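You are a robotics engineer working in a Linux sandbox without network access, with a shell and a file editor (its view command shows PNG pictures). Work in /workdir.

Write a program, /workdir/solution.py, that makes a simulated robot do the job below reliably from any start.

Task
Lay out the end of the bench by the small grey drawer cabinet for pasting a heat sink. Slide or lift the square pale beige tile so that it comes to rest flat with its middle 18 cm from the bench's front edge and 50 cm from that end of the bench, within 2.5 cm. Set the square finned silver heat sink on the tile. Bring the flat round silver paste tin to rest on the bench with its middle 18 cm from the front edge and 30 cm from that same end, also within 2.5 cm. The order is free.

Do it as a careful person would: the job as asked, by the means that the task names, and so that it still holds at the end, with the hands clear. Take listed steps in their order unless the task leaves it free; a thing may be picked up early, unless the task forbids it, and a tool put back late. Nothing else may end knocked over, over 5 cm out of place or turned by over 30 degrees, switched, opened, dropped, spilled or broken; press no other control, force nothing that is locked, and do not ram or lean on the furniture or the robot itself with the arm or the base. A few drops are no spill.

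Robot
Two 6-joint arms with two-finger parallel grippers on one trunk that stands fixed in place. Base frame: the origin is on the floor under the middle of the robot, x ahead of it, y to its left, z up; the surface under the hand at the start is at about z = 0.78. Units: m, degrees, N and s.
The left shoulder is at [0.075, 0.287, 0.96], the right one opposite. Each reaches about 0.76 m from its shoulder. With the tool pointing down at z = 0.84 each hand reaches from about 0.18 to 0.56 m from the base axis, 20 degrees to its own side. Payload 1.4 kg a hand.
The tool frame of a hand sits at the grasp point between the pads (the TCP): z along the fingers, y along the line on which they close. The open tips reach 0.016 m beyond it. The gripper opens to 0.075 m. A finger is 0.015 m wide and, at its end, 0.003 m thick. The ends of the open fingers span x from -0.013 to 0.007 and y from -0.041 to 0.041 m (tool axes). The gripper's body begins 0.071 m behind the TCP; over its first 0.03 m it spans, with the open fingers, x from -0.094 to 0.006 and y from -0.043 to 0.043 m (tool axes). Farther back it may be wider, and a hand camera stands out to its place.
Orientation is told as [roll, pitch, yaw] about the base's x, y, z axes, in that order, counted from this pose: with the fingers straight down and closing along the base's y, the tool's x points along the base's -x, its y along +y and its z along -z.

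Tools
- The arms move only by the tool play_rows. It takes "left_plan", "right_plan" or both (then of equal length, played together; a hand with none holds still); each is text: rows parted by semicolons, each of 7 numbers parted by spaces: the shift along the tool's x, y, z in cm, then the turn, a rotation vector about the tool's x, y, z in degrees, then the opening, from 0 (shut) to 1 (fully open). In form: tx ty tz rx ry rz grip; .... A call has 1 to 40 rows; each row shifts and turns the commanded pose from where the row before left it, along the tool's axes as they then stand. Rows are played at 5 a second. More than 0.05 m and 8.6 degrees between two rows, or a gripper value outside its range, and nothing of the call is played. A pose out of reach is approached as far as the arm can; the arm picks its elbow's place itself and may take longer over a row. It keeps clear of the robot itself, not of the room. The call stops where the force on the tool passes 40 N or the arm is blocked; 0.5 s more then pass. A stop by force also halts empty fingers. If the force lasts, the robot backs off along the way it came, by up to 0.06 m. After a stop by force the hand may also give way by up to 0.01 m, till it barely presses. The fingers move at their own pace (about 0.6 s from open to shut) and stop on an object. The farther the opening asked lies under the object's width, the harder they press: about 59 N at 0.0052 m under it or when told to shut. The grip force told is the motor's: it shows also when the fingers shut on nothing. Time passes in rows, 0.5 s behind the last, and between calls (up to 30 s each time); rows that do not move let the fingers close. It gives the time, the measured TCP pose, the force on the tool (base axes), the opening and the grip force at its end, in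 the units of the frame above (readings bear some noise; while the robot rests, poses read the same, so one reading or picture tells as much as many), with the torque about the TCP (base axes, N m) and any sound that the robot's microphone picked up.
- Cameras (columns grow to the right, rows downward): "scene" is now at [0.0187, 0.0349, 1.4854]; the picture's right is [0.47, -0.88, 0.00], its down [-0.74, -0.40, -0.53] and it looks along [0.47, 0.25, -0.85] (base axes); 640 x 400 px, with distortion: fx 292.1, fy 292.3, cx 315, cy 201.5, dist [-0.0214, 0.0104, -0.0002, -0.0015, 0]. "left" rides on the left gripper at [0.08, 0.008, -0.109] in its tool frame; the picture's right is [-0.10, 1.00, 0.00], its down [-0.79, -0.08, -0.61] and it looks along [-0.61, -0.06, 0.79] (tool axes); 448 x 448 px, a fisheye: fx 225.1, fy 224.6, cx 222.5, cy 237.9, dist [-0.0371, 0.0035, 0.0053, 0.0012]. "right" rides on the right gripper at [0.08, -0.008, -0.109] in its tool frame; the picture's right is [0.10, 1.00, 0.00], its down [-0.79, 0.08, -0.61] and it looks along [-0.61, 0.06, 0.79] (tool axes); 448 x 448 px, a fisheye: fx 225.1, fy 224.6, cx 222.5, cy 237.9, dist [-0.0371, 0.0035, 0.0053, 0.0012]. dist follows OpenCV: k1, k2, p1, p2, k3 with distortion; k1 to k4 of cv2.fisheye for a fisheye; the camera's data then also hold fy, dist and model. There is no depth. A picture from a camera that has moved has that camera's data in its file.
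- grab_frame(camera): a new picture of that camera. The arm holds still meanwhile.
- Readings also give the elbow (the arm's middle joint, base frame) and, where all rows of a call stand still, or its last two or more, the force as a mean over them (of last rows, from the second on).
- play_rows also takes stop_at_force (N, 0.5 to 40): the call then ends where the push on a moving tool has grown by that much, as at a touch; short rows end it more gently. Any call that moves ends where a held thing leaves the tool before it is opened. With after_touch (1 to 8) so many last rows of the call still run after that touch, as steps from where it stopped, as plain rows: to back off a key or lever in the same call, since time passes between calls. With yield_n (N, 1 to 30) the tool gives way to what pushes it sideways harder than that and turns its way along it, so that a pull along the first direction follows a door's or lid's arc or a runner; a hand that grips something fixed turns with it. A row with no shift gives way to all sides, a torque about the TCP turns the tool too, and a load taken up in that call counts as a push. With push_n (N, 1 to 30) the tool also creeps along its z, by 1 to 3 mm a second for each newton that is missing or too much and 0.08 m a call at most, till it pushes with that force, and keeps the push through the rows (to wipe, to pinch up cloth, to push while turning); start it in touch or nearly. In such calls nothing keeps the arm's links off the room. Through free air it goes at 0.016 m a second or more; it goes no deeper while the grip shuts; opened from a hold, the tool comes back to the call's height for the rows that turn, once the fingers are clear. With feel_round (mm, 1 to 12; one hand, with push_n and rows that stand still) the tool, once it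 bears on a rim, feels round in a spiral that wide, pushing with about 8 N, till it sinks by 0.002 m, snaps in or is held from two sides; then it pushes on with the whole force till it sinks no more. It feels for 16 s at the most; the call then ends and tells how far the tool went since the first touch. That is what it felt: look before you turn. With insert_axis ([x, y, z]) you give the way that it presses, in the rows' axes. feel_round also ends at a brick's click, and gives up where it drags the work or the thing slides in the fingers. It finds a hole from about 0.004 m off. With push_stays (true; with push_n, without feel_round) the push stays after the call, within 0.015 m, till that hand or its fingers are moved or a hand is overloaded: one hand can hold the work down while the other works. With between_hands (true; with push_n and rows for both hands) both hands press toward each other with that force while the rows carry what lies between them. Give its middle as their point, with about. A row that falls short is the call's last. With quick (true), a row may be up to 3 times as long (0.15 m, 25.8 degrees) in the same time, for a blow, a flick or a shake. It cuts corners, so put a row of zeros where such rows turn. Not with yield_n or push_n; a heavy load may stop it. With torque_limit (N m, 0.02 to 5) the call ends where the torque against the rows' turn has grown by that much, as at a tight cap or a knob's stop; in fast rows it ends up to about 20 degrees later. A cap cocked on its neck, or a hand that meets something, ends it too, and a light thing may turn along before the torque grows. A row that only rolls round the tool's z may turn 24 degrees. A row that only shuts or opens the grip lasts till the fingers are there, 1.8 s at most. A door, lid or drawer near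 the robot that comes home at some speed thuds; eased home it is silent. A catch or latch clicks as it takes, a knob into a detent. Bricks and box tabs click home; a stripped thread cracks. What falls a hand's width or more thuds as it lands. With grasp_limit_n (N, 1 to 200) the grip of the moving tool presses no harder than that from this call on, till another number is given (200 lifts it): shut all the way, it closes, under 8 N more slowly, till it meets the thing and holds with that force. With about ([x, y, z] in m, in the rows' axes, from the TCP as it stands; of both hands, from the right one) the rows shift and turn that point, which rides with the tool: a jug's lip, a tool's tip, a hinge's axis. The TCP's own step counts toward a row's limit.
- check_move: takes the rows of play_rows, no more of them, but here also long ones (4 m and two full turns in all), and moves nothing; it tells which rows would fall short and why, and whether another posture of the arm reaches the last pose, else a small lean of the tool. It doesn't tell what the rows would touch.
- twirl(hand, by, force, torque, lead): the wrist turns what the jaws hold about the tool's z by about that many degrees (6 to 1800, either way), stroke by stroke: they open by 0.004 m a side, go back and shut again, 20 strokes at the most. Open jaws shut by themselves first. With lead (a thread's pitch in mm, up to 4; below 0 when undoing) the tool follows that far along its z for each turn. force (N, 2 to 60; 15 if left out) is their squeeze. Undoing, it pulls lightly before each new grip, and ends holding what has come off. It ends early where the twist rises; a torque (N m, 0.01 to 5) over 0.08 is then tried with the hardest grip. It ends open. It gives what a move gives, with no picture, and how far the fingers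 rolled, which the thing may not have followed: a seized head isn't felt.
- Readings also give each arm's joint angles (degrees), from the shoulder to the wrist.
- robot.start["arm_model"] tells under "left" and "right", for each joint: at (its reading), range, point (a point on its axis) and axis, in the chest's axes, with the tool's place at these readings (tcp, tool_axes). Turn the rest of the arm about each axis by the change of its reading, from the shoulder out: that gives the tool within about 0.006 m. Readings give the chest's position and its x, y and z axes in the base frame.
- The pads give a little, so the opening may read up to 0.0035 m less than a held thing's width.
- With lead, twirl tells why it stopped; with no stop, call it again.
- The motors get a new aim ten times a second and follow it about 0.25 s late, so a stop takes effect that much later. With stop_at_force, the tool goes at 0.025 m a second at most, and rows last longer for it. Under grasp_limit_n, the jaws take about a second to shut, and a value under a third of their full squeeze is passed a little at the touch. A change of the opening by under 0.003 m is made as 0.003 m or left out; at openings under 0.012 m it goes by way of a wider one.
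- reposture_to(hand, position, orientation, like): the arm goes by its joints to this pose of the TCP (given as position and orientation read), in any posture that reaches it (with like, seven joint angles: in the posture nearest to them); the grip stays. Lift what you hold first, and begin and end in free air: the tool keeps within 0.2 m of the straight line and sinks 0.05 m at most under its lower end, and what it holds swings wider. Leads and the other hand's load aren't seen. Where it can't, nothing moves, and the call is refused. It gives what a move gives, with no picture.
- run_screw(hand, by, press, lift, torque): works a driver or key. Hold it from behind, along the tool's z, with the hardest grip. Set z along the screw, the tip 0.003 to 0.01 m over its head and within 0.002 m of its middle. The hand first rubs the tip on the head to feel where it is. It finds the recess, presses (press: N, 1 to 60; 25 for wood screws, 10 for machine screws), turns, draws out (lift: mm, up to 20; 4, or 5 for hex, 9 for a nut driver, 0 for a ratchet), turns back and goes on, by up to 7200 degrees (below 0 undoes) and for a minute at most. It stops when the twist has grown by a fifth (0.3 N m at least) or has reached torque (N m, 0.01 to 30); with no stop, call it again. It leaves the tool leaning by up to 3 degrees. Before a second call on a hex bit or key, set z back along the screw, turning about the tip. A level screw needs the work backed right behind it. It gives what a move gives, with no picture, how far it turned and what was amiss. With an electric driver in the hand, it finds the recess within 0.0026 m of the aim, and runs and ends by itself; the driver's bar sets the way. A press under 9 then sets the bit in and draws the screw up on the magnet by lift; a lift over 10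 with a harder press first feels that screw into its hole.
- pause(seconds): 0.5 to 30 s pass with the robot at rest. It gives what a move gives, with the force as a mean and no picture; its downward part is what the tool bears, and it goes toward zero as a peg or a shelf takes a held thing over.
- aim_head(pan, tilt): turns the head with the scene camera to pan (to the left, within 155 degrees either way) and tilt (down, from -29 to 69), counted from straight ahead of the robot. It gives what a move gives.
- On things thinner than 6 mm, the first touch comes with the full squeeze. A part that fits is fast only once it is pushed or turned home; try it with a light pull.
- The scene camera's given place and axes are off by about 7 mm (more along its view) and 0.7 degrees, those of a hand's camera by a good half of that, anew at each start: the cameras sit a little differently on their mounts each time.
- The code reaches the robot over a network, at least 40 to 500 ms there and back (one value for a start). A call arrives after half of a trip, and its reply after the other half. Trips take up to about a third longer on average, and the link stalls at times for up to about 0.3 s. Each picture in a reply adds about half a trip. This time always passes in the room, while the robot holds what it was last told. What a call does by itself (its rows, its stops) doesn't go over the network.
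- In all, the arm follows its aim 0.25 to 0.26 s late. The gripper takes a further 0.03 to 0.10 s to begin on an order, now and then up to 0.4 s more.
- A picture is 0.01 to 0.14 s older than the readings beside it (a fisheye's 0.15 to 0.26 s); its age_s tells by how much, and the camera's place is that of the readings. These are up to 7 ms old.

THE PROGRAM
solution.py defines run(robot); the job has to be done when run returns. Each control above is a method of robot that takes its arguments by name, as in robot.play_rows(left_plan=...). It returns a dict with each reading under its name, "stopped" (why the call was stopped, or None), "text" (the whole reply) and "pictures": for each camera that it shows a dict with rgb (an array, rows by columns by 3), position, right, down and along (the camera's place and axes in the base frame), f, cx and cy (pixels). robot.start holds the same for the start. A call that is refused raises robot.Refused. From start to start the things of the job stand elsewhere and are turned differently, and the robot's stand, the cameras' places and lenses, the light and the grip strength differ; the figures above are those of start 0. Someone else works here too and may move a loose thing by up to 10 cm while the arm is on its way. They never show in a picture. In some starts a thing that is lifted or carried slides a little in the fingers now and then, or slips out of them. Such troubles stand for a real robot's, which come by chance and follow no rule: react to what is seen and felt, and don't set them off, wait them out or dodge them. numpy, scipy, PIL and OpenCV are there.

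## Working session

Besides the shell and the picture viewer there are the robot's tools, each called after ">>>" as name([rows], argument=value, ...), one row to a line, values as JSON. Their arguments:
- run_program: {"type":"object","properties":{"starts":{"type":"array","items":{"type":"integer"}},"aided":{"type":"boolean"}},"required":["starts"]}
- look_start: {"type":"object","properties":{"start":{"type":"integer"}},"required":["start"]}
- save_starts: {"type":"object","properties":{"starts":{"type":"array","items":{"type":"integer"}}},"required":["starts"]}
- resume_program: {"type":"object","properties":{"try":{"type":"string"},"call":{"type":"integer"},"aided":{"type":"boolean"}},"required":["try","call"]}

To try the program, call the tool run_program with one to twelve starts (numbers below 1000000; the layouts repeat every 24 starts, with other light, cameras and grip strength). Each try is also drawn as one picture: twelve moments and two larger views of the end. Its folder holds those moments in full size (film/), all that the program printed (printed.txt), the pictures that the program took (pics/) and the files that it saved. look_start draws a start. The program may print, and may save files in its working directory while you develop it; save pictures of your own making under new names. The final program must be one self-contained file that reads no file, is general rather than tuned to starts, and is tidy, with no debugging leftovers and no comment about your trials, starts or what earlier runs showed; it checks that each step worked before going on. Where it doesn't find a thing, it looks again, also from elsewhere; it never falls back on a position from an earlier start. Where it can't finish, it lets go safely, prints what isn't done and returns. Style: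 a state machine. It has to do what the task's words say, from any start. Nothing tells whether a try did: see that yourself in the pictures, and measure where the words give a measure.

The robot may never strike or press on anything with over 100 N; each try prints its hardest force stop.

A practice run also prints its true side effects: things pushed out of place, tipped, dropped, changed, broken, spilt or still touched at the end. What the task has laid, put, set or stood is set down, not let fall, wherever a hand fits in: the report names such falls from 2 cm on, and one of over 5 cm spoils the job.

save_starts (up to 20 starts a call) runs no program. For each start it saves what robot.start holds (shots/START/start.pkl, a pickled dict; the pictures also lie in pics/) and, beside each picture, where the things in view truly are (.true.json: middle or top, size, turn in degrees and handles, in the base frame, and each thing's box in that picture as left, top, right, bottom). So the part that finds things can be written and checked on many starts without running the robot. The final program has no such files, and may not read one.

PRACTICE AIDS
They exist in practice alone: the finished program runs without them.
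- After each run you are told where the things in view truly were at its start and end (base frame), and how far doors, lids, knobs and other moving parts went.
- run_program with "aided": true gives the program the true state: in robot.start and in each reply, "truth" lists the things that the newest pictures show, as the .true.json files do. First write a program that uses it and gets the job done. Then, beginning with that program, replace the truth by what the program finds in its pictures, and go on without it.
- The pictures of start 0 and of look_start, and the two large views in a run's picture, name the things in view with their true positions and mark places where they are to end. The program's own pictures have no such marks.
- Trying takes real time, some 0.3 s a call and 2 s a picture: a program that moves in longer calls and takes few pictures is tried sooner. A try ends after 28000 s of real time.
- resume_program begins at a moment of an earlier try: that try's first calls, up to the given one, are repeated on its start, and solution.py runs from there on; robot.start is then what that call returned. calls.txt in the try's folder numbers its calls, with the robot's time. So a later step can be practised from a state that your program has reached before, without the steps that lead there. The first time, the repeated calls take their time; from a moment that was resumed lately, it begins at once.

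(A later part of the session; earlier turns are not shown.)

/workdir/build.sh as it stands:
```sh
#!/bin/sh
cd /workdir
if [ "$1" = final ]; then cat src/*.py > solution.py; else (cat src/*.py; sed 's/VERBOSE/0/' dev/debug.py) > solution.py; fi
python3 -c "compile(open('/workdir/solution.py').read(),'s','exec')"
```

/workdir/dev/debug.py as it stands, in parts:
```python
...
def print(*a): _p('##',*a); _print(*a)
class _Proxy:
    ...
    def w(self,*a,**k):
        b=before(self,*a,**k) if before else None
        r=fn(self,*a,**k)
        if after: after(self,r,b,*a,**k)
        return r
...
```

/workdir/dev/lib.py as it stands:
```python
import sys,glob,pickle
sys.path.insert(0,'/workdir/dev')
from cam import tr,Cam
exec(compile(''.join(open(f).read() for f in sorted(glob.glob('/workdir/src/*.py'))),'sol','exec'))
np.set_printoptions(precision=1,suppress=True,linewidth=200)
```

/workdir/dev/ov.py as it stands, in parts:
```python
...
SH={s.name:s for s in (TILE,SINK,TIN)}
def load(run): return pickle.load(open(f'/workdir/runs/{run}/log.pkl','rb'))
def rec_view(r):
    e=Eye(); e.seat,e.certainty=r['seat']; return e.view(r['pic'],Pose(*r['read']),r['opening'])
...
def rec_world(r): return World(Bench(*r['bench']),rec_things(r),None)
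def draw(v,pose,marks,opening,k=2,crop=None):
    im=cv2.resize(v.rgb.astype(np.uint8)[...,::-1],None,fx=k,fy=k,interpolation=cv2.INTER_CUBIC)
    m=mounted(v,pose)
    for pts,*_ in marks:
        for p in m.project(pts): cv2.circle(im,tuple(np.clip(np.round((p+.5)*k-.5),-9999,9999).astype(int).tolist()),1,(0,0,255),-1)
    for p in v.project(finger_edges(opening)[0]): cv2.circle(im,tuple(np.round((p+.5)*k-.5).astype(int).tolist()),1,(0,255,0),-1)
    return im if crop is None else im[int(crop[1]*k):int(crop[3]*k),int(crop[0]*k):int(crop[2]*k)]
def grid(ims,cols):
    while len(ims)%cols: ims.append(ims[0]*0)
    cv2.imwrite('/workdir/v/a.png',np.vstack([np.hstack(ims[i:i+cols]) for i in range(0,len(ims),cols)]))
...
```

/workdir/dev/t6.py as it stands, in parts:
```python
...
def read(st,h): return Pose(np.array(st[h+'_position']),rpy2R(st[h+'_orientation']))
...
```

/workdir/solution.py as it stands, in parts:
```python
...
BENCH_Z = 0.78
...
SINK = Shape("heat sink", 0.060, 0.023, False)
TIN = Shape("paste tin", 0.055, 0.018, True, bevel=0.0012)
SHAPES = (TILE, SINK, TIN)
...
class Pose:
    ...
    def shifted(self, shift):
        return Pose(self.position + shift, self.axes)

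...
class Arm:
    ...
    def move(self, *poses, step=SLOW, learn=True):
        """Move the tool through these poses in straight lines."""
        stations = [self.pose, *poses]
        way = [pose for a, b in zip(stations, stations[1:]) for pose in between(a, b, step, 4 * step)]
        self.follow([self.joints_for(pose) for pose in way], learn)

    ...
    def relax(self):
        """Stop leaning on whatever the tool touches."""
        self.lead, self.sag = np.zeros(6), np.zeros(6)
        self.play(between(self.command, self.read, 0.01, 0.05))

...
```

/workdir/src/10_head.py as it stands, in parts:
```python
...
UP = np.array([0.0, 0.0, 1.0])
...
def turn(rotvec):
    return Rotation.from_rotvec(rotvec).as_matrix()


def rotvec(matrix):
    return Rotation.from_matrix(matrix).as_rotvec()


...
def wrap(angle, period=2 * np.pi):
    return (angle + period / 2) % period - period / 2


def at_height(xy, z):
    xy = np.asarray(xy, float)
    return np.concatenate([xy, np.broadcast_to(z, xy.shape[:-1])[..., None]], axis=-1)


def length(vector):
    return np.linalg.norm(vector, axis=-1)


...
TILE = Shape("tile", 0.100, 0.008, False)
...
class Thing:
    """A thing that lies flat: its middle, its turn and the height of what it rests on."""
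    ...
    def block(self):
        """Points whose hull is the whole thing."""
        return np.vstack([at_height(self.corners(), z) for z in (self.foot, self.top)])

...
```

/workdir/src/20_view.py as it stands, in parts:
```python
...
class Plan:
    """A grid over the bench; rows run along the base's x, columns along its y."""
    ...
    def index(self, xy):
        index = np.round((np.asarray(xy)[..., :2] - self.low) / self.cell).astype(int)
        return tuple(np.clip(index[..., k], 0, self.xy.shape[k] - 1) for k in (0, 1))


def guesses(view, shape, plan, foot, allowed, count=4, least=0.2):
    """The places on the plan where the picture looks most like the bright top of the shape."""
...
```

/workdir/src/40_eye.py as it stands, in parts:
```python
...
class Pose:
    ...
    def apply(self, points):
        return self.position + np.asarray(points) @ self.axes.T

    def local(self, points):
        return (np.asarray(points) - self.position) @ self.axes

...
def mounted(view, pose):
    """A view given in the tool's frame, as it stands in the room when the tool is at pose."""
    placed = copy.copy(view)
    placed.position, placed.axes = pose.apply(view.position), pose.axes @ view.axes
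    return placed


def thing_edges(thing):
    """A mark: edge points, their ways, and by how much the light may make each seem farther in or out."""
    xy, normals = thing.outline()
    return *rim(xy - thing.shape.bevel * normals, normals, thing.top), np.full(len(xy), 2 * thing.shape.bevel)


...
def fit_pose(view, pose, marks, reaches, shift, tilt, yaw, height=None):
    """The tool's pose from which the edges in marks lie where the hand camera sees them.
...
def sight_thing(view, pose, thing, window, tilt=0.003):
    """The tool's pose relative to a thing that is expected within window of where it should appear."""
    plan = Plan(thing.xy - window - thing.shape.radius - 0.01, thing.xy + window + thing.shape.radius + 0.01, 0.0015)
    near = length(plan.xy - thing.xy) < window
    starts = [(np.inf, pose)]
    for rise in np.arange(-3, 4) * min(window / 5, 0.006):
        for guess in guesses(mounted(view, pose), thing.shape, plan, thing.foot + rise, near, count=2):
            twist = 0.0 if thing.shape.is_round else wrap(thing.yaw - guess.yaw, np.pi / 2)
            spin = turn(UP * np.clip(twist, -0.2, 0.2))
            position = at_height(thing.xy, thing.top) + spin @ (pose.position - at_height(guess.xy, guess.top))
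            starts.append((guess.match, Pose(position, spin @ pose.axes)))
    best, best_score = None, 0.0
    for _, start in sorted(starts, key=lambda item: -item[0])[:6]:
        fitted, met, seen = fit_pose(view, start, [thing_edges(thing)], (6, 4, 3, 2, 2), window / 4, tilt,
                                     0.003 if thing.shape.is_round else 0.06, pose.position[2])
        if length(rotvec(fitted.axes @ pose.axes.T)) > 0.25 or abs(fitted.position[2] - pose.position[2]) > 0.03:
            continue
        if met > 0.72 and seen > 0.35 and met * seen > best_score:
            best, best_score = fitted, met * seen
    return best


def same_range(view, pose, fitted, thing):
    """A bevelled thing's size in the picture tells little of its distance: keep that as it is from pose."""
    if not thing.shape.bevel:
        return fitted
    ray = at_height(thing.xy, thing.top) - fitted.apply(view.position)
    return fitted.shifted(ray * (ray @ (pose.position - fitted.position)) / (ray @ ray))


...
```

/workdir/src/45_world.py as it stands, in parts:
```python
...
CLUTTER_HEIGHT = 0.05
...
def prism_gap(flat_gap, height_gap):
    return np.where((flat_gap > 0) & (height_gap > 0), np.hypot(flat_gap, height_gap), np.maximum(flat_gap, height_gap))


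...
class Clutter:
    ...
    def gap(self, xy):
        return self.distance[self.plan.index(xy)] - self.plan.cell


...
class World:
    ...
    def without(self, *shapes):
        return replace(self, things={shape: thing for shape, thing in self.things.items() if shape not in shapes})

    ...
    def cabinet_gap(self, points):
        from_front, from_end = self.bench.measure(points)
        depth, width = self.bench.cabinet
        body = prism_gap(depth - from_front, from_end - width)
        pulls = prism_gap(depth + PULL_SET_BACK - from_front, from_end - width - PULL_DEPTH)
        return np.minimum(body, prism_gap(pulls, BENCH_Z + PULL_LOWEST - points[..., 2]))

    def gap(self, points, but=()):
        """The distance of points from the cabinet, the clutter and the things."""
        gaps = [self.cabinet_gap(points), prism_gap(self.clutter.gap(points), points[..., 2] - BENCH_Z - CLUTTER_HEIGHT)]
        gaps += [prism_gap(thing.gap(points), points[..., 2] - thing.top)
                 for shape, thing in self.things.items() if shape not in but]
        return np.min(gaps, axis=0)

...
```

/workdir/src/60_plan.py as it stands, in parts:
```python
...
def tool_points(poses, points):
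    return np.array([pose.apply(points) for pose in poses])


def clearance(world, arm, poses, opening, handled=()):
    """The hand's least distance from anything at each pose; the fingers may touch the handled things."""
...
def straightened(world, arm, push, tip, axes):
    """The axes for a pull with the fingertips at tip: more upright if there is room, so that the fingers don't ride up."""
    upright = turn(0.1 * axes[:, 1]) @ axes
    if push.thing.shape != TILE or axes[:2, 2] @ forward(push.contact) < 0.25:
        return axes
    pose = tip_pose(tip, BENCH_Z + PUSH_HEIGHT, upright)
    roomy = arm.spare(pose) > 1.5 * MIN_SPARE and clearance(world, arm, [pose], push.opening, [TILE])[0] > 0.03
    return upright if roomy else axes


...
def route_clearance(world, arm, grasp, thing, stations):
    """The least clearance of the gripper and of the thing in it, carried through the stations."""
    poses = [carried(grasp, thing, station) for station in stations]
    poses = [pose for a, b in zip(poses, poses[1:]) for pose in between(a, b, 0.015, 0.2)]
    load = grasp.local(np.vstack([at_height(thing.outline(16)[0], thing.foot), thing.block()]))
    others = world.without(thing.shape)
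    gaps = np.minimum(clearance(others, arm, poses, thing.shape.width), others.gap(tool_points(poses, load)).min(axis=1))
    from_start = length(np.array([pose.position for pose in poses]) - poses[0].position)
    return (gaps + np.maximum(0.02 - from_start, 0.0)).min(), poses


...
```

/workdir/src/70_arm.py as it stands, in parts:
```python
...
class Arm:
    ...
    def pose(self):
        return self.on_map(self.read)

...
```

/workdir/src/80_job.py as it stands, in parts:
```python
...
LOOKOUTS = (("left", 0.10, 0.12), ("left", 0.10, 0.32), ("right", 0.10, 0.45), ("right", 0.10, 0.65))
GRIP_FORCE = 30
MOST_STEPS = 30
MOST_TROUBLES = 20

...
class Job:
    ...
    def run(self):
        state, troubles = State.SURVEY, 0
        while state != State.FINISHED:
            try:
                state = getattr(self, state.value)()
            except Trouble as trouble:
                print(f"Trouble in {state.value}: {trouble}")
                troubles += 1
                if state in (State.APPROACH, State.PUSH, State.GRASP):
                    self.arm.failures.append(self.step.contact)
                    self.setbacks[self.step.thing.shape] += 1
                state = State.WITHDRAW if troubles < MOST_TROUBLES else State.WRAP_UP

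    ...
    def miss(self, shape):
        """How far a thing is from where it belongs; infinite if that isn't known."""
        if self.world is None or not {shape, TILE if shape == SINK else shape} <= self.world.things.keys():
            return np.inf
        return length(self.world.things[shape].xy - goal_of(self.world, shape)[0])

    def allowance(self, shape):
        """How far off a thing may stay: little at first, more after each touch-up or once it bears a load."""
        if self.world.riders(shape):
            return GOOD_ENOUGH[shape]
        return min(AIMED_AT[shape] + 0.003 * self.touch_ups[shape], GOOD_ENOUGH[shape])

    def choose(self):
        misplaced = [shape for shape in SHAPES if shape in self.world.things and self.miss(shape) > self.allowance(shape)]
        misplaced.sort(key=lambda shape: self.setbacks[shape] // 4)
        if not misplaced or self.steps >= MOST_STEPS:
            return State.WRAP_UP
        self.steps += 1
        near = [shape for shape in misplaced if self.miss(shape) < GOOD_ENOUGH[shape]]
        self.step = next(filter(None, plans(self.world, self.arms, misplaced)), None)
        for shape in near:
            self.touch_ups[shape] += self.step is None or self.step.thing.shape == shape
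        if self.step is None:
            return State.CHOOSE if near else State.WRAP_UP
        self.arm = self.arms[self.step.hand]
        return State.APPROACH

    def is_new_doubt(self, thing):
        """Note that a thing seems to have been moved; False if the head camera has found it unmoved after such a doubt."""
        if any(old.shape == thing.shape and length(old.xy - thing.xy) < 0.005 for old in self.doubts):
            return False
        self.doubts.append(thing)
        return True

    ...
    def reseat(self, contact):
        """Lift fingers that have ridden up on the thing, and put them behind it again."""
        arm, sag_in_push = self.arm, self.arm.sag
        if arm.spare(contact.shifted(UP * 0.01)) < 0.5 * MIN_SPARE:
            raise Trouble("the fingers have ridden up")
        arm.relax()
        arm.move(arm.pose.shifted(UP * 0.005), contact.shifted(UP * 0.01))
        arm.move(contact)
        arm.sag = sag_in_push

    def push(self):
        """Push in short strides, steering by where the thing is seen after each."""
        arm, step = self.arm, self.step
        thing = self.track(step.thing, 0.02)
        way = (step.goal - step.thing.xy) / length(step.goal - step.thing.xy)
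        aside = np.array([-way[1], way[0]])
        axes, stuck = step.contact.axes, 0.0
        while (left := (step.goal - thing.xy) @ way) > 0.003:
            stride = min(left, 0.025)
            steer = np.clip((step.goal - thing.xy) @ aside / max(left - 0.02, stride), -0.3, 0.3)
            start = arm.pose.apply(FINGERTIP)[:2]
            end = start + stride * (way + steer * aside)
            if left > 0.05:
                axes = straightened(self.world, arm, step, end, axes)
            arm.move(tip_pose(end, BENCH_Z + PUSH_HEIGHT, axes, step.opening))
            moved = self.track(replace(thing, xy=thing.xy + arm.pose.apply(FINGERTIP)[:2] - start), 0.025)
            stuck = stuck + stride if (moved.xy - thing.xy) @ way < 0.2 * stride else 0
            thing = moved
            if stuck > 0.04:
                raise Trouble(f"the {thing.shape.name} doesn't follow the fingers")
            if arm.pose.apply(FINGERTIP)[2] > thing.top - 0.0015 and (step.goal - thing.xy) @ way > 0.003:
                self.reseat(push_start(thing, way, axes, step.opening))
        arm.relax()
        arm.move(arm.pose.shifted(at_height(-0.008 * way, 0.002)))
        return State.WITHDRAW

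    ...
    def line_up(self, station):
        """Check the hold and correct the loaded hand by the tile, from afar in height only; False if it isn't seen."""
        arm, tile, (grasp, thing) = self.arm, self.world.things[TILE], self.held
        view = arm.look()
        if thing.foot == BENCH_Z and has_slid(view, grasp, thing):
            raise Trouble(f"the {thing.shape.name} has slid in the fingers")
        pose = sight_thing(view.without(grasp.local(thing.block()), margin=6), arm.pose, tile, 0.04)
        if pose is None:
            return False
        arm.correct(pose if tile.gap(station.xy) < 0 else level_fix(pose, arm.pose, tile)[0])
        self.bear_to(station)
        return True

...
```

View /workdir/v/a.png

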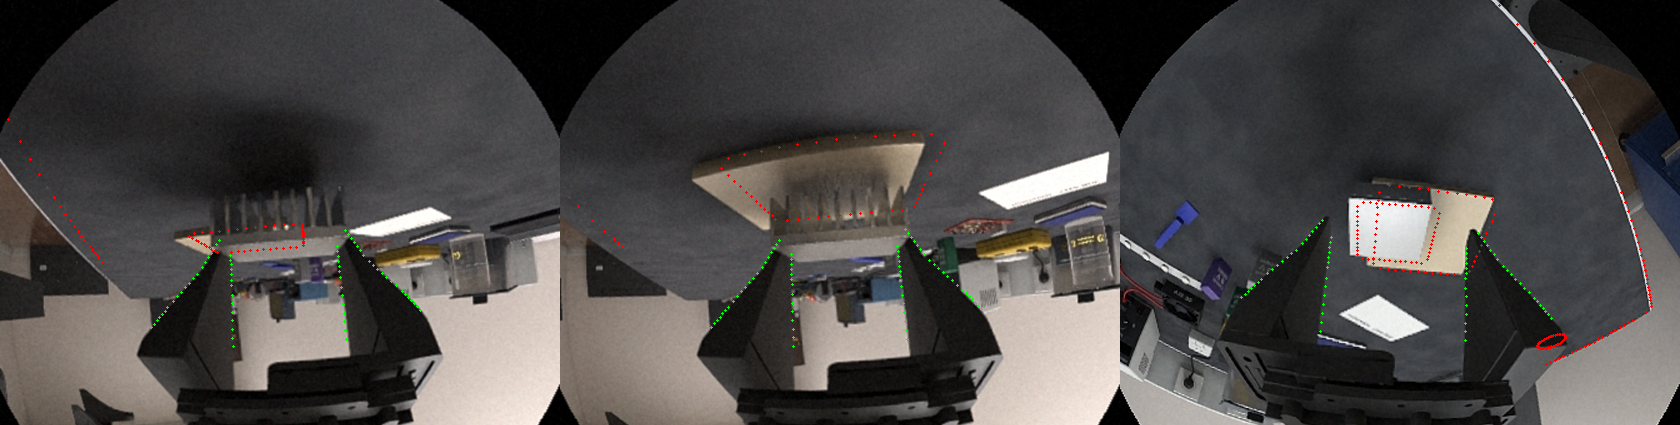

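```bash
cd /workdir/dev; cat > t24.py <<'EOF'
from ov import *
st,log=load('021_start46')
r=log[26]; v=rec_view(r); w=rec_world(r); tile=w.things[TILE]; pose=Pose(*r['pose'])
(gp,ga),(n,xy,yaw,foot)=r['held']; g=Pose(gp,ga); t=Thing(SH[n],xy,yaw,foot)
vv=v.without(g.local(t.block()),margin=6)
thing=tile; window=0.04; view=vv; tilt=0.003
plan = Plan(thing.xy - window - thing.shape.radius - 0.01, thing.xy + window + thing.shape.radius + 0.01, 0.0015)
near = length(plan.xy - thing.xy) < window
starts = [(np.inf, pose)]
for rise in np.arange(-3, 4) * min(window / 5, 0.006):
    for guess in guesses(mounted(view, pose), thing.shape, plan, thing.foot + rise, near, count=2):
        twist = 0.0 if thing.shape.is_round else wrap(thing.yaw - guess.yaw, np.pi / 2)
        spin = turn(UP * np.clip(twist, -0.2, 0.2))
        position = at_height(thing.xy, thing.top) + spin @ (pose.position - at_height(guess.xy, guess.top))
        starts.append((guess.match, Pose(position, spin @ pose.axes)))
ims=[]
for m, start in sorted(starts, key=lambda item: -item[0])[:9]:
    fitted, met, seen = fit_pose(view, start, [thing_edges(thing)], (6, 4, 3, 2, 2), window / 4, tilt,0.06, pose.position[2])
    print('%.2f'%m,(start.position-pose.position)*1e3,'->',(fitted.position-pose.position)*1e3,rotvec(fitted.axes@pose.axes.T)*57.3,'%.2f %.2f'%(met,seen))
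    im=draw(v,fitted,[thing_edges(tile)],r['opening'],k=2.2,crop=(80,110,330,250))
    ims.append(im)
grid(ims,3)
EOF
python3 t24.py
```

```text
inf [0. 0. 0.] -> [-2.3  0.4 -0.8] [-0.   0.   6.9] 0.19 0.44
0.46 [10.3  4.9 -6. ] -> [10.4  6.  -5.7] [ 0.  -0.  -1.4] 0.86 0.60
0.35 [14.6 31.7  6. ] -> [13.2 36.5  8.7] [ 0.   0.  -1.6] 0.84 0.62
0.34 [  9.  -22.1 -18. ] -> [  9.2  -6.3 -11.3] [ 0.  -0.  -2.2] 0.60 0.67
0.33 [20.5 31.4 12. ] -> [20.  25.1  8.5] [ 0.   0.  -1.1] 0.70 0.65
0.33 [12.4 18.3  0. ] -> [11.6 18.2  0.1] [ 0.  -0.  -1.8] 0.97 0.50
0.32 [  9.6  -8.6 -12. ] -> [10.4  5.7 -5.8] [ 0.  -0.  -1.5] 0.87 0.58
0.30 [-11.3  25.5  12. ] -> [-3.2 17.6  4.9] [ 0.  -0.  -2.3] 0.79 0.40
0.30 [-18.5  31.8  18. ] -> [-15.   28.1  14.1] [-0.  -0.  -2.2] 0.80 0.42
```

View /workdir/v/a.png

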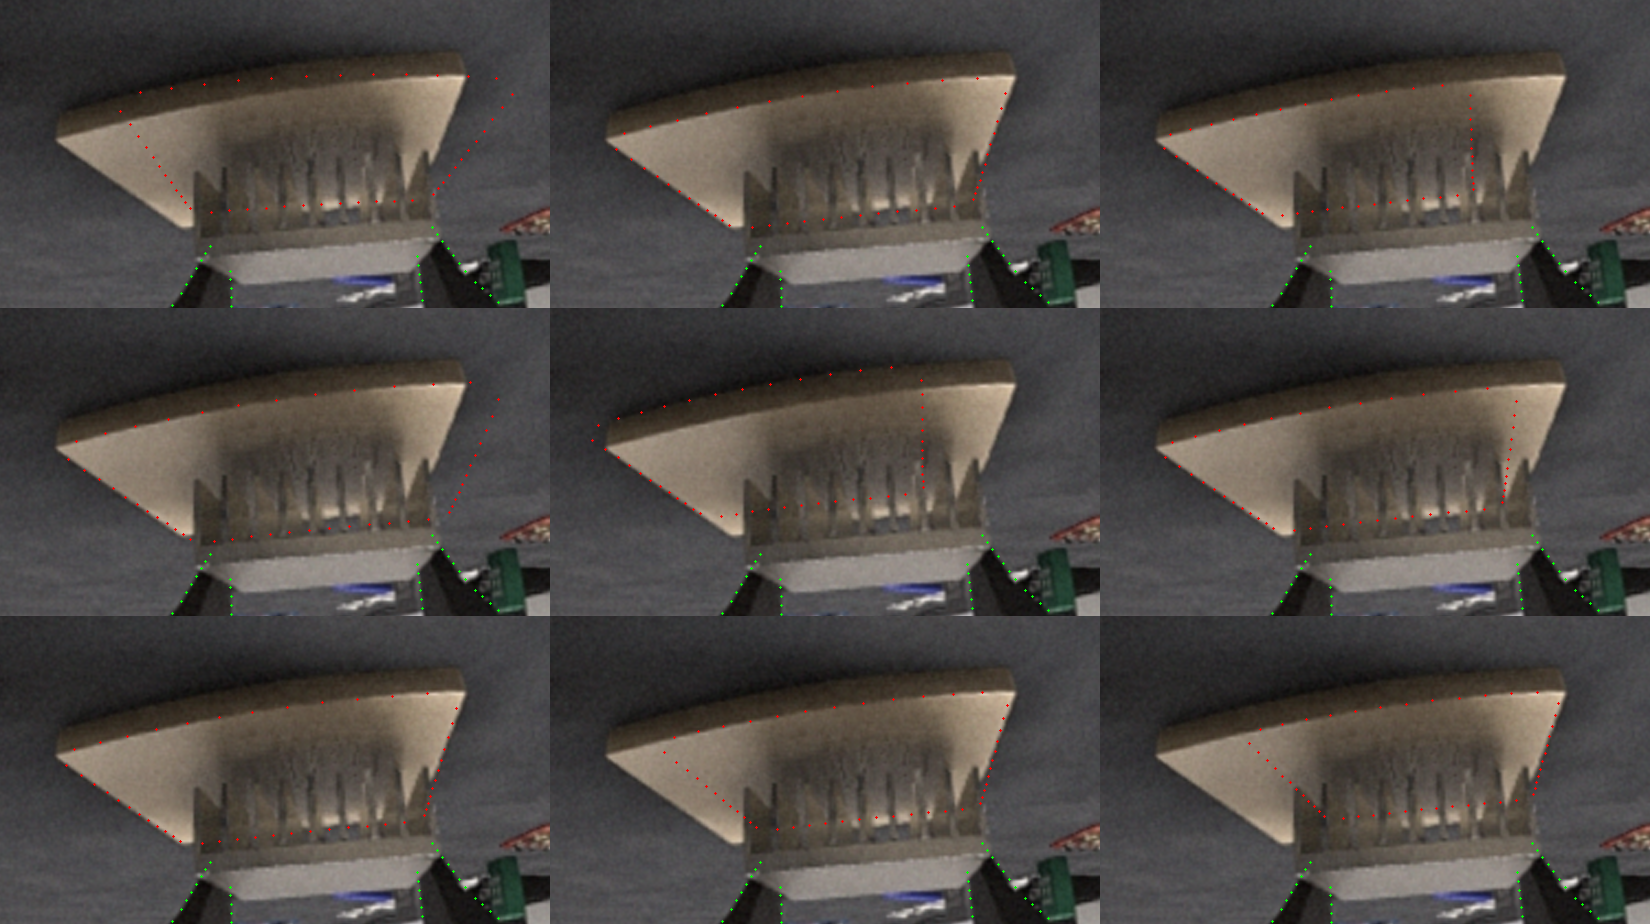

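```bash
cd /workdir/dev; cat > t25.py <<'EOF'
from ov import *
import glob,os
from multiprocessing import Pool
def cands(view,pose,thing,window,tilt):
    plan = Plan(thing.xy - window - thing.shape.radius - 0.01, thing.xy + window + thing.shape.radius + 0.01, 0.0015)
    near = length(plan.xy - thing.xy) < window
    starts = [(np.inf, pose)]
    for rise in np.arange(-3, 4) * min(window / 5, 0.006):
        for guess in guesses(mounted(view, pose), thing.shape, plan, thing.foot + rise, near, count=2):
            twist = 0.0 if thing.shape.is_round else wrap(thing.yaw - guess.yaw, np.pi / 2)
            spin = turn(UP * np.clip(twist, -0.2, 0.2))
            position = at_height(thing.xy, thing.top) + spin @ (pose.position - at_height(guess.xy, guess.top))
            starts.append((guess.match, Pose(position, spin @ pose.axes)))
    out=[]
    for m, start in sorted(starts, key=lambda item: -item[0])[:6]:
        fitted, met, seen = fit_pose(view, start, [thing_edges(thing)], (6, 4, 3, 2, 2), window / 4, tilt,0.06, pose.position[2])
        if length(rotvec(fitted.axes @ pose.axes.T)) > 0.25 or abs(fitted.position[2] - pose.position[2]) > 0.03: continue
        out.append((fitted,met,seen))
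    return out
def work(run):
    st,log=load(run); res=[]
    for i,r in enumerate(log):
        if 'held' not in r or r['cam']=='scene' or not r['truth']: continue
        T={t['name']:t for t in r['truth']}
        if 'ceramic tile' not in T or 'spare heat sink' not in T: continue
        v=rec_view(r); w=rec_world(r); tile=w.things[TILE]; pose=Pose(*r['pose'])
        (gp,ga),(n,xy,yaw,foot)=r['held']; g=Pose(gp,ga); t=Thing(SH[n],xy,yaw,foot)
        vv=v.without(g.local(t.block()),margin=6); mid=g.local(at_height(t.xy,t.foot+0.0115))
        true=np.array(T['spare heat sink']['centre'])-T['ceramic tile']['centre']; tm=at_height(tile.xy,0.784)
        err=lambda p:(p.apply(mid)-tm-true)*1e3
        row=dict(run=run,i=i,d=length(true[:2])*1e3,tilt=np.degrees(np.arccos(-ga[2,2])),e0=err(pose))
        for tilt in (0.003,0.012,0.025):
            row[tilt]=[(err(f),length(f.position-pose.position),met,seen) for f,met,seen in cands(vv,pose,tile,0.04,tilt)]
        res.append(row)
    return res
if __name__=='__main__':
    runs=[os.path.basename(d) for d in sorted(glob.glob('/workdir/runs/*')) if os.path.exists(d+'/log.pkl') and int(os.path.basename(d)[:3])>=13]
    with Pool(8) as p: R=sum(p.map(work,runs),[])
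    pickle.dump(R,open('/workdir/v/lineup.pkl','wb')); print(len(R))
EOF
OMP_NUM_THREADS=1 python3 t25.py; cat > t26.py <<'EOF'
import pickle,numpy as np
np.set_printoptions(precision=0,suppress=True,linewidth=200)
R=pickle.load(open('/workdir/v/lineup.pkl','rb'))
for near in (True,False):
  rows=[r for r in R if (r['d']<60)==near]
  print('near' if near else 'far',len(rows),'no fit: xy',np.percentile([np.hypot(*r['e0'][:2]) for r in rows],[50,90,100]))
  for tilt in (0.003,0.012,0.025):
    for pen in (0,2,4):
        E=[];none=0;bad=[]
        for r in rows:
            c=[x for x in r[tilt] if x[2]>.72 and x[3]>.35]
            if not c: none+=1; continue
            e=max(c,key=lambda x:x[2]*x[3]-pen*x[1])[0]; E.append(e)
            if (np.hypot(*e[:2])>9 if near else abs(e[2])>6): bad.append((r['run'],r['i'],e.round().tolist()))
        E=np.array(E); print(tilt,pen,'none',none,'xy',np.percentile(np.hypot(E[:,0],E[:,1]),[50,90,100]),'z',np.percentile(abs(E[:,2]),[50,90,100]),bad[:4])
EOF
python3 t26.py
```

```text
60
near 29 no fit: xy [ 4. 18. 26.]
0.003 0 none 0 xy [ 1.  6. 31.] z [ 1.  3. 20.] [('021_start46', 26, [4.0, 30.0, 20.0])]
0.003 2 none 0 xy [1. 3. 8.] z [1. 3. 5.] []
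0.003 4 none 0 xy [1. 3. 6.] z [1. 3. 5.] []
0.012 0 none 0 xy [1. 2. 8.] z [1. 2. 5.] []
0.012 2 none 0 xy [1. 2. 3.] z [1. 2. 5.] []
0.012 4 none 0 xy [1. 2. 3.] z [1. 2. 5.] []
0.025 0 none 0 xy [1. 2. 8.] z [1. 1. 6.] []
0.025 2 none 0 xy [1. 2. 8.] z [1. 1. 6.] []
0.025 4 none 0 xy [1. 2. 8.] z [1. 1. 6.] []
far 31 no fit: xy [ 8. 22. 87.]
0.003 0 none 6 xy [ 6. 21. 61.] z [ 2.  7. 13.] [('013_start24', 34, [-6.0, -22.0, 13.0]), ('016_start30', 31, [-3.0, -17.0, -7.0]), ('016_start35', 17, [-2.0, -16.0, -7.0]), ('017_start37', 23, [8.0, -17.0, 9.0])]
0.003 2 none 6 xy [ 5. 18. 61.] z [ 1.  7. 16.] [('013_start24', 34, [-1.0, -2.0, 16.0]), ('016_start30', 31, [-3.0, -17.0, -7.0]), ('016_start35', 17, [-2.0, -16.0, -7.0]), ('017_start37', 23, [8.0, -17.0, 9.0])]
0.003 4 none 6 xy [ 5. 18. 61.] z [ 1.  6. 16.] [('013_start24', 34, [-1.0, -2.0, 16.0]), ('016_start30', 31, [-3.0, -17.0, -7.0]), ('017_start37', 23, [8.0, -17.0, 9.0])]
0.012 0 none 6 xy [ 2. 11. 53.] z [ 1.  6. 17.] [('013_start24', 34, [-1.0, -3.0, 17.0]), ('017_start37', 23, [5.0, -13.0, 11.0]), ('021_start37', 28, [2.0, 6.0, 7.0])]
0.012 2 none 6 xy [ 2. 10. 53.] z [ 1.  3. 17.] [('013_start24', 34, [-1.0, -3.0, 17.0]), ('017_start37', 23, [-1.0, -1.0, 15.0])]
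0.012 4 none 6 xy [ 2. 10. 53.] z [ 1.  3. 17.] [('013_start24', 34, [-1.0, -3.0, 17.0]), ('017_start37', 23, [-1.0, -1.0, 15.0])]
0.025 0 none 5 xy [ 4. 24. 47.] z [ 1. 15. 23.] [('013_start24', 34, [10.0, 27.0, 23.0]), ('016_start30', 16, [1.0, -4.0, 18.0]), ('017_start37', 23, [-10.0, 13.0, 20.0]), ('021_start37', 28, [-2.0, 22.0, 11.0])]
0.025 2 none 5 xy [ 3. 13. 47.] z [ 1.  8. 18.] [('013_start24', 34, [1.0, -1.0, 18.0]), ('016_start30', 16, [1.0, -4.0, 18.0]), ('017_start37', 23, [4.0, -12.0, 12.0])]
0.025 4 none 5 xy [ 3. 13. 47.] z [ 1.  8. 18.] [('013_start24', 34, [1.0, -1.0, 18.0]), ('016_start30', 16, [1.0, -4.0, 18.0]), ('017_start37', 23, [4.0, -12.0, 12.0])]
```

```bash
cd /workdir; python3 - <<'EOF'
import re
p='src/40_eye.py'; s=open(p).read()
old=s[s.index("    best, best_score = None, 0.0\n"):s.index("def same_range")]
new='''    fits = []
    for _, start in sorted(starts, key=lambda item: -item[0])[:6]:
        fitted, met, seen = fit_pose(view, start, [thing_edges(thing)], (6, 4, 3, 2, 2), window / 4, tilt,
                                     0.003 if thing.shape.is_round else 0.06, pose.position[2])
        shift, twist = fitted.position - pose.position, rotvec(fitted.axes @ pose.axes.T)
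        if met > 0.72 and seen > 0.35 and length(twist) < 0.25 and abs(shift[2]) < 0.03:
            fits.append((met * seen - 2.5 * length(shift), fitted))
    return max(fits, key=lambda fit: fit[0])[1] if fits else None


'''
s=s.replace(old,new); open(p,'w').write(s)
p='src/80_job.py'; s=open(p).read()
s=s.replace("margin=6), arm.pose, tile, 0.04)","margin=6), arm.pose, tile, 0.04, tilt=0.012)"); open(p,'w').write(s)
EOF
python3 - <<'EOF'
import re,glob
for d in sorted(glob.glob('/workdir/runs/02[01]*')+glob.glob('/workdir/runs/01[6-9]*')):
    try: L=open(d+'/debug.txt').read().splitlines()
    except: continue
    plan=None; tr=False; last=None
    for l in L:
        if l.startswith('##'): tr=True
        m=re.match(r'  world.* tile \[[^]]*\] uw\[(\S+) (\S+)\]',l)
        if m:
            cur=(float(m[1]),float(m[2]))
            if plan and not tr: print(d[-11:],plan[0],'from',plan[2],'goal',plan[1],'miss (%.0f %.0f)'%(cur[0]-plan[1][0],cur[1]-plan[1][1]))
            plan=None; last=cur
        m=re.match(r'  plan Push tile (.*) -> \[.*\] \[(\S+) (\S+)\]',l)
        if m: plan=(m[1],(float(m[2]),float(m[3])),last); tr=False
EOF
```

```text
016_start30 right yaw 131 tilt 8 lean 0 from (51.7, 353.8) goal (180.0, 500.0) miss (4 6)
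016_start30 right yaw -85 tilt 8 lean 0 from (186.5, 584.1) goal (180.0, 500.0) miss (1 -1)
016_start32 right yaw 128 tilt 8 lean 0 from (92.5, 389.6) goal (180.0, 500.0) miss (-3 -3)
016_start33 right yaw 119 tilt 8 lean 0 from (72.5, 308.4) goal (180.0, 500.0) miss (-1 -6)
016_start34 right yaw 105 tilt 32 lean 0 from (96.7, 205.0) goal (180.0, 500.0) miss (-7 -12)
016_start34 right yaw 121 tilt 8 lean 0 from (172.6, 488.0) goal (180.0, 500.0) miss (-3 -6)
016_start35 right yaw 145 tilt -0 lean 0 from (81.5, 431.3) goal (180.0, 500.0) miss (-2 -4)
016_start36 right yaw 119 tilt 8 lean 0 from (79.8, 323.1) goal (180.0, 500.0) miss (-1 1)
017_start37 right yaw 118 tilt 8 lean 0 from (74.7, 295.0) goal (180.0, 500.0) miss (0 -3)
017_start38 right yaw 110 tilt 16 lean 0 from (76.4, 220.4) goal (180.0, 500.0) miss (-2 -0)
017_start39 right yaw 130 tilt -0 lean 0 from (54.4, 350.7) goal (180.0, 500.0) miss (0 -1)
017_start40 right yaw 101 tilt 16 lean 0 from (143.0, 319.1) goal (180.0, 500.0) miss (-5 -1)
017_start41 right yaw 73 tilt 24 lean 0 from (186.1, 479.4) goal (180.0, 500.0) miss (-0 -6)
017_start42 right yaw 127 tilt -0 lean 0 from (81.8, 366.9) goal (180.0, 500.0) miss (-5 -10)
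017_start42 right yaw 116 tilt 8 lean 0 from (175.2, 489.8) goal (180.0, 500.0) miss (-3 -6)
019_start37 right yaw -88 tilt 8 lean 0 from (181.6, 562.7) goal (180.0, 500.0) miss (-3 6)
020_start41 right yaw 75 tilt 40 lean 0 from (156.8, 264.7) goal (101.7, 479.9) miss (-4 -4)
021_start37 right yaw 118 tilt 8 lean 0 from (72.0, 287.4) goal (180.0, 500.0) miss (-3 -8)
021_start37 right yaw 112 tilt 8 lean 0 from (176.7, 491.5) goal (180.0, 500.0) miss (-2 -6)
021_start41 right yaw 62 tilt 40 lean 0 from (204.8, 320.8) goal (125.3, 471.1) miss (0 -9)
021_start41 right yaw -35 tilt 24 lean 0 from (125.5, 462.0) goal (180.0, 500.0) miss (-1 -0)
021_start43 right yaw 105 tilt 24 lean 0 from (110.3, 239.0) goal (180.0, 500.0) miss (-10 -14)
021_start43 right yaw 127 tilt 8 lean 0 from (169.8, 486.4) goal (180.0, 500.0) miss (-6 -5)
021_start44 right yaw 134 tilt -0 lean 0 from (52.4, 370.2) goal (180.0, 500.0) miss (6 -1)
021_start45 right yaw 90 tilt 32 lean 0 from (179.2, 293.4) goal (180.0, 500.0) miss (-3 -2)
021_start46 right yaw 121 tilt 8 lean 0 from (107.4, 379.8) goal (180.0, 500.0) miss (-6 -8)
021_start46 right yaw 125 tilt 8 lean 0 from (174.1, 491.6) goal (180.0, 500.0) miss (-2 -5)
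021_start47 right yaw 102 tilt 24 lean 0 from (136.6, 293.3) goal (180.0, 500.0) miss (-7 -11)
021_start47 right yaw 122 tilt 8 lean 0 from (172.9, 488.9) goal (180.0, 500.0) miss (-2 -5)
```

```bash
cd /workdir; python3 - <<'EOF'
p='src/80_job.py'; s=open(p).read()
old=s[s.index("        aside = np.array([-way[1], way[0]])\n        axes, stuck"):s.index("        arm.relax()\n        arm.move(arm.pose.shifted(at_height(-0.008")]
new=old.replace("aside = np.array([-way[1], way[0]])","aside, aim = np.array([-way[1], way[0]]), step.goal + PUSH_OVERRUN * way").replace("(step.goal - thing.xy)","(aim - thing.xy)")
s=s.replace(old,new)
s=s.replace("GRIP_FORCE = 30\n","GRIP_FORCE = 30\nPUSH_OVERRUN = 0.004  # the soft arm gives way under a push\n")
s=s.replace("except Trouble as trouble:\n                print(f\"Trouble in","except (Trouble, self.robot.Refused) as trouble:\n                print(f\"Trouble in")
open(p,'w').write(s)
EOF
./build.sh final; python3 -m pyflakes solution.py; python3 -m vulture solution.py 2>&1 | head; awk 'length>120{print FILENAME": "FNR": "length}' src/*.py
python3 - <<'EOF'
import ast,re
s=open('/workdir/solution.py').read(); t=ast.parse(s)
names=set()
for n in ast.walk(t):
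    if isinstance(n,(ast.FunctionDef,ast.ClassDef)): names.add(n.name)
    if isinstance(n,ast.Name) and isinstance(n.ctx,ast.Store): names.add(n.id)
    if isinstance(n,ast.Attribute) and isinstance(n.ctx,ast.Store): names.add(n.attr)
    if isinstance(n,ast.arg): names.add(n.arg)
print([n for n in names if len(re.findall(r'\b'+n+r'\b',s))<2])
for f in ast.walk(t):
    if isinstance(f,ast.FunctionDef):
        loads={n.id for n in ast.walk(f) if isinstance(n,ast.Name) and isinstance(n.ctx,ast.Load)}
        st={n.id for n in ast.walk(f) if isinstance(n,ast.Name) and isinstance(n.ctx,ast.Store)}|{a.arg for a in f.args.args}
        u=st-loads-{'_','self'}
        if u: print(f.name,u)
EOF
```

```text
python3.13: No module named vulture
src/45_world.py: 104: 121
src/60_plan.py: 160: 123
src/60_plan.py: 240: 121
src/80_job.py: 125: 122
src/80_job.py: 140: 123
[]
guesses {'score'}
python3.13: No module named pyflakes
```

```bash
cd /workdir; python3 - <<'EOF'
def sub(p,a,b):
    s=open(p).read(); assert s.count(a)==1,(p,a); open(p,'w').write(s.replace(a,b))
sub('src/45_world.py',"""        gaps = [self.cabinet_gap(points), prism_gap(self.clutter.gap(points), points[..., 2] - BENCH_Z - CLUTTER_HEIGHT)]
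        gaps += [prism_gap(thing.gap(points), points[..., 2] - thing.top)
                 for shape, thing in self.things.items() if shape not in but]
""","""        z = points[..., 2]
        gaps = [self.cabinet_gap(points), prism_gap(self.clutter.gap(points), z - BENCH_Z - CLUTTER_HEIGHT)]
        gaps += [prism_gap(thing.gap(points), z - thing.top) for thing in self.without(*but).things.values()]
""")
sub('src/60_plan.py','"""The axes for a pull with the fingertips at tip: more upright if there is room, so that the fingers don\'t ride up."""','"""The axes for a pull with the fingertips at tip: more upright if there is room, lest the fingers ride up."""')
sub('src/60_plan.py',"""    gaps = np.minimum(clearance(others, arm, poses, thing.shape.width), others.gap(tool_points(poses, load)).min(axis=1))
""","""    load_gaps = others.gap(tool_points(poses, load)).min(axis=1)
    gaps = np.minimum(clearance(others, arm, poses, thing.shape.width), load_gaps)
""")
sub('src/80_job.py',"""        misplaced = [shape for shape in SHAPES if shape in self.world.things and self.miss(shape) > self.allowance(shape)]
""","""        found = [shape for shape in SHAPES if shape in self.world.things]
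        misplaced = [shape for shape in found if self.miss(shape) > self.allowance(shape)]
""")
sub('src/80_job.py','"""Note that a thing seems to have been moved; False if the head camera has found it unmoved after such a doubt."""','"""Note that a thing seems to have been moved; False if the head camera has since found it unmoved."""')
EOF
awk 'length>120{print FILENAME": "FNR": "length}' src/*.py
./build.sh; cat >> solution.py <<'EOF'

_mb=map_bench; _cnt=[0]
def map_bench(view):
    w=_mb(view); _cnt[0]+=1
    if w and _cnt[0]<=5: return w.without(SINK,TIN)
    return w
EOF
```

```text
(no output)
```

>>> run_program(starts=[2,13], aided=true)

```text
start 2: the program ran to its end; ended at 189 s after 106 calls; force stops 0; side effects: none; picture: runs/022_start2/film.png
truly, at the start (base frame, m): ceramic tile middle [0.405, 0.049, 0.784], turned -117.0 degrees; repair bench middle [0.934, -1.01, 0.39], turned 180.0 degrees; spare heat sink middle [0.54, 0.194, 0.791], turned -116.0 degrees; thermal paste tin middle [0.575, 0.101, 0.789], turned -106.0 degrees; second left small parts cabinet drawer middle [0.655, 0.27, 0.955], slid to 0.0 (shut 0.0, open 0.125); top left small parts cabinet drawer middle [0.655, 0.27, 1.028], slid to 0.0 (shut 0.0, open 0.125); third left small parts cabinet drawer middle [0.655, 0.27, 0.882], slid to 0.0 (shut 0.0, open 0.125); bottom left small parts cabinet drawer middle [0.655, 0.27, 0.809], slid to 0.0 (shut 0.0, open 0.125); second second small parts cabinet drawer middle [0.752, 0.27, 0.955], slid to 0.0 (shut 0.0, open 0.125); job card middle [0.625, -0.06, 0.78], turned -99.0 degrees; top second small parts cabinet drawer middle [0.752, 0.27, 1.028], slid to 0.0 (shut 0.0, open 0.125); third second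 small parts cabinet drawer middle [0.752, 0.27, 0.882], slid to 0.0 (shut 0.0, open 0.125); grey block battery middle [0.605, -0.238, 0.803], turned -172.0 degrees; bottom second small parts cabinet drawer middle [0.752, 0.27, 0.809], slid to 0.0 (shut 0.0, open 0.125)
truly, at the end (base frame, m): ceramic tile middle [0.468, -0.144, 0.784], turned -118.0 degrees; repair bench middle [0.934, -1.01, 0.39], turned 180.0 degrees; spare heat sink middle [0.469, -0.145, 0.799], turned -122.0 degrees; thermal paste tin middle [0.471, 0.056, 0.789], turned -106.0 degrees
truly, parts that move: second left small parts cabinet drawer slides from 0 (shut) to 125 (open) mm: 0 at the start, 0 to 0 on the way, 0 at the end; top left small parts cabinet drawer slides from 0 (shut) to 125 (open) mm: 0 at the start, 0 to 0 on the way, 0 at the end; third left small parts cabinet drawer slides from 0 (shut) to 125 (open) mm: 0 at the start, 0 to 0 on the way, 0 at the end; bottom left small parts cabinet drawer slides from 0 (shut) to 125 (open) mm: 0 at the start, 0 to 0 on the way, 0 at the end; second second small parts cabinet drawer slides from 0 (shut) to 125 (open) mm: 0 at the start, 0 to 0 on the way, 0 at the end; top second small parts cabinet drawer slides from 0 (shut) to 125 (open) mm: 0 at the start, 0 to 0 on the way, 0 at the end; third second small parts cabinet drawer slides from 0 (shut) to 125 (open) mm: 0 at the start, 0 to 0 on the way, 0 at the end; bottom second small parts cabinet drawer slides from 0 (shut) to 125 (open) mm: 0 at the start, 0 to 0 on the way, 0 at the end
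RESULT tile 4 tin 4 sink 1 z799 steps 3

start 13: the program ran to its end; ended at 268 s after 137 calls; force stops 0; side effects: none; picture: runs/022_start13/film.png
truly, at the start (base frame, m): ceramic tile middle [0.377, 0.073, 0.784], turned 172.0 degrees; repair bench middle [0.934, -1.06, 0.39], turned 180.0 degrees; spare heat sink middle [0.508, 0.258, 0.791], turned 166.0 degrees; thermal paste tin middle [0.511, 0.155, 0.789], turned 70.0 degrees; second left small parts cabinet drawer middle [0.655, 0.22, 0.955], slid to 0.0 (shut 0.0, open 0.125); top left small parts cabinet drawer middle [0.655, 0.22, 1.028], slid to 0.0 (shut 0.0, open 0.125); third left small parts cabinet drawer middle [0.655, 0.22, 0.882], slid to 0.0 (shut 0.0, open 0.125); bottom left small parts cabinet drawer middle [0.655, 0.22, 0.809], slid to 0.0 (shut 0.0, open 0.125); job card middle [0.625, -0.11, 0.78], turned -99.0 degrees; grey block battery middle [0.605, -0.288, 0.803], turned -172.0 degrees; second second small parts cabinet drawer middle [0.752, 0.22, 0.955], slid to 0.0 (shut 0.0, open 0.125); top second small parts cabinet drawer middle [0.752, 0.22, 1.028], slid to 0.0 (shut 0.0, open 0.125); third second small parts cabinet drawer middle [0.752, 0.22, 0.882], slid to 0.0 (shut 0.0, open 0.125); button board middle [0.68, -0.22, 0.786], turned -163.0 degrees; bottom second small parts cabinet drawer middle [0.752, 0.22, 0.809], slid to 0.0 (shut 0.0, open 0.125)
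truly, at the end (base frame, m): ceramic tile middle [0.463, -0.187, 0.784], turned 163.0 degrees; repair bench middle [0.934, -1.06, 0.39], turned 180.0 degrees; spare heat sink middle [0.464, -0.19, 0.799], turned 143.0 degrees; thermal paste tin middle [0.461, 0.014, 0.789], turned 92.0 degrees
truly, parts that move: second left small parts cabinet drawer slides from 0 (shut) to 125 (open) mm: 0 at the start, 0 to 0 on the way, 0 at the end; top left small parts cabinet drawer slides from 0 (shut) to 125 (open) mm: 0 at the start, 0 to 0 on the way, 0 at the end; third left small parts cabinet drawer slides from 0 (shut) to 125 (open) mm: 0 at the start, 0 to 0 on the way, 0 at the end; bottom left small parts cabinet drawer slides from 0 (shut) to 125 (open) mm: 0 at the start, 0 to 0 on the way, 0 at the end; second second small parts cabinet drawer slides from 0 (shut) to 125 (open) mm: 0 at the start, 0 to 0 on the way, 0 at the end; top second small parts cabinet drawer slides from 0 (shut) to 125 (open) mm: 0 at the start, 0 to 0 on the way, 0 at the end; third second small parts cabinet drawer slides from 0 (shut) to 125 (open) mm: 0 at the start, 0 to 0 on the way, 0 at the end; bottom second small parts cabinet drawer slides from 0 (shut) to 125 (open) mm: 0 at the start, 0 to 0 on the way, 0 at the end
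Trouble in grasp: the fingers didn't close on the heat sink
Trouble in carry: stopped in row 8 (left hand): the held thing left the tool; the commanded pose is now the measured one
RESULT tile 8 tin 10 sink 3 z799 steps 5
```

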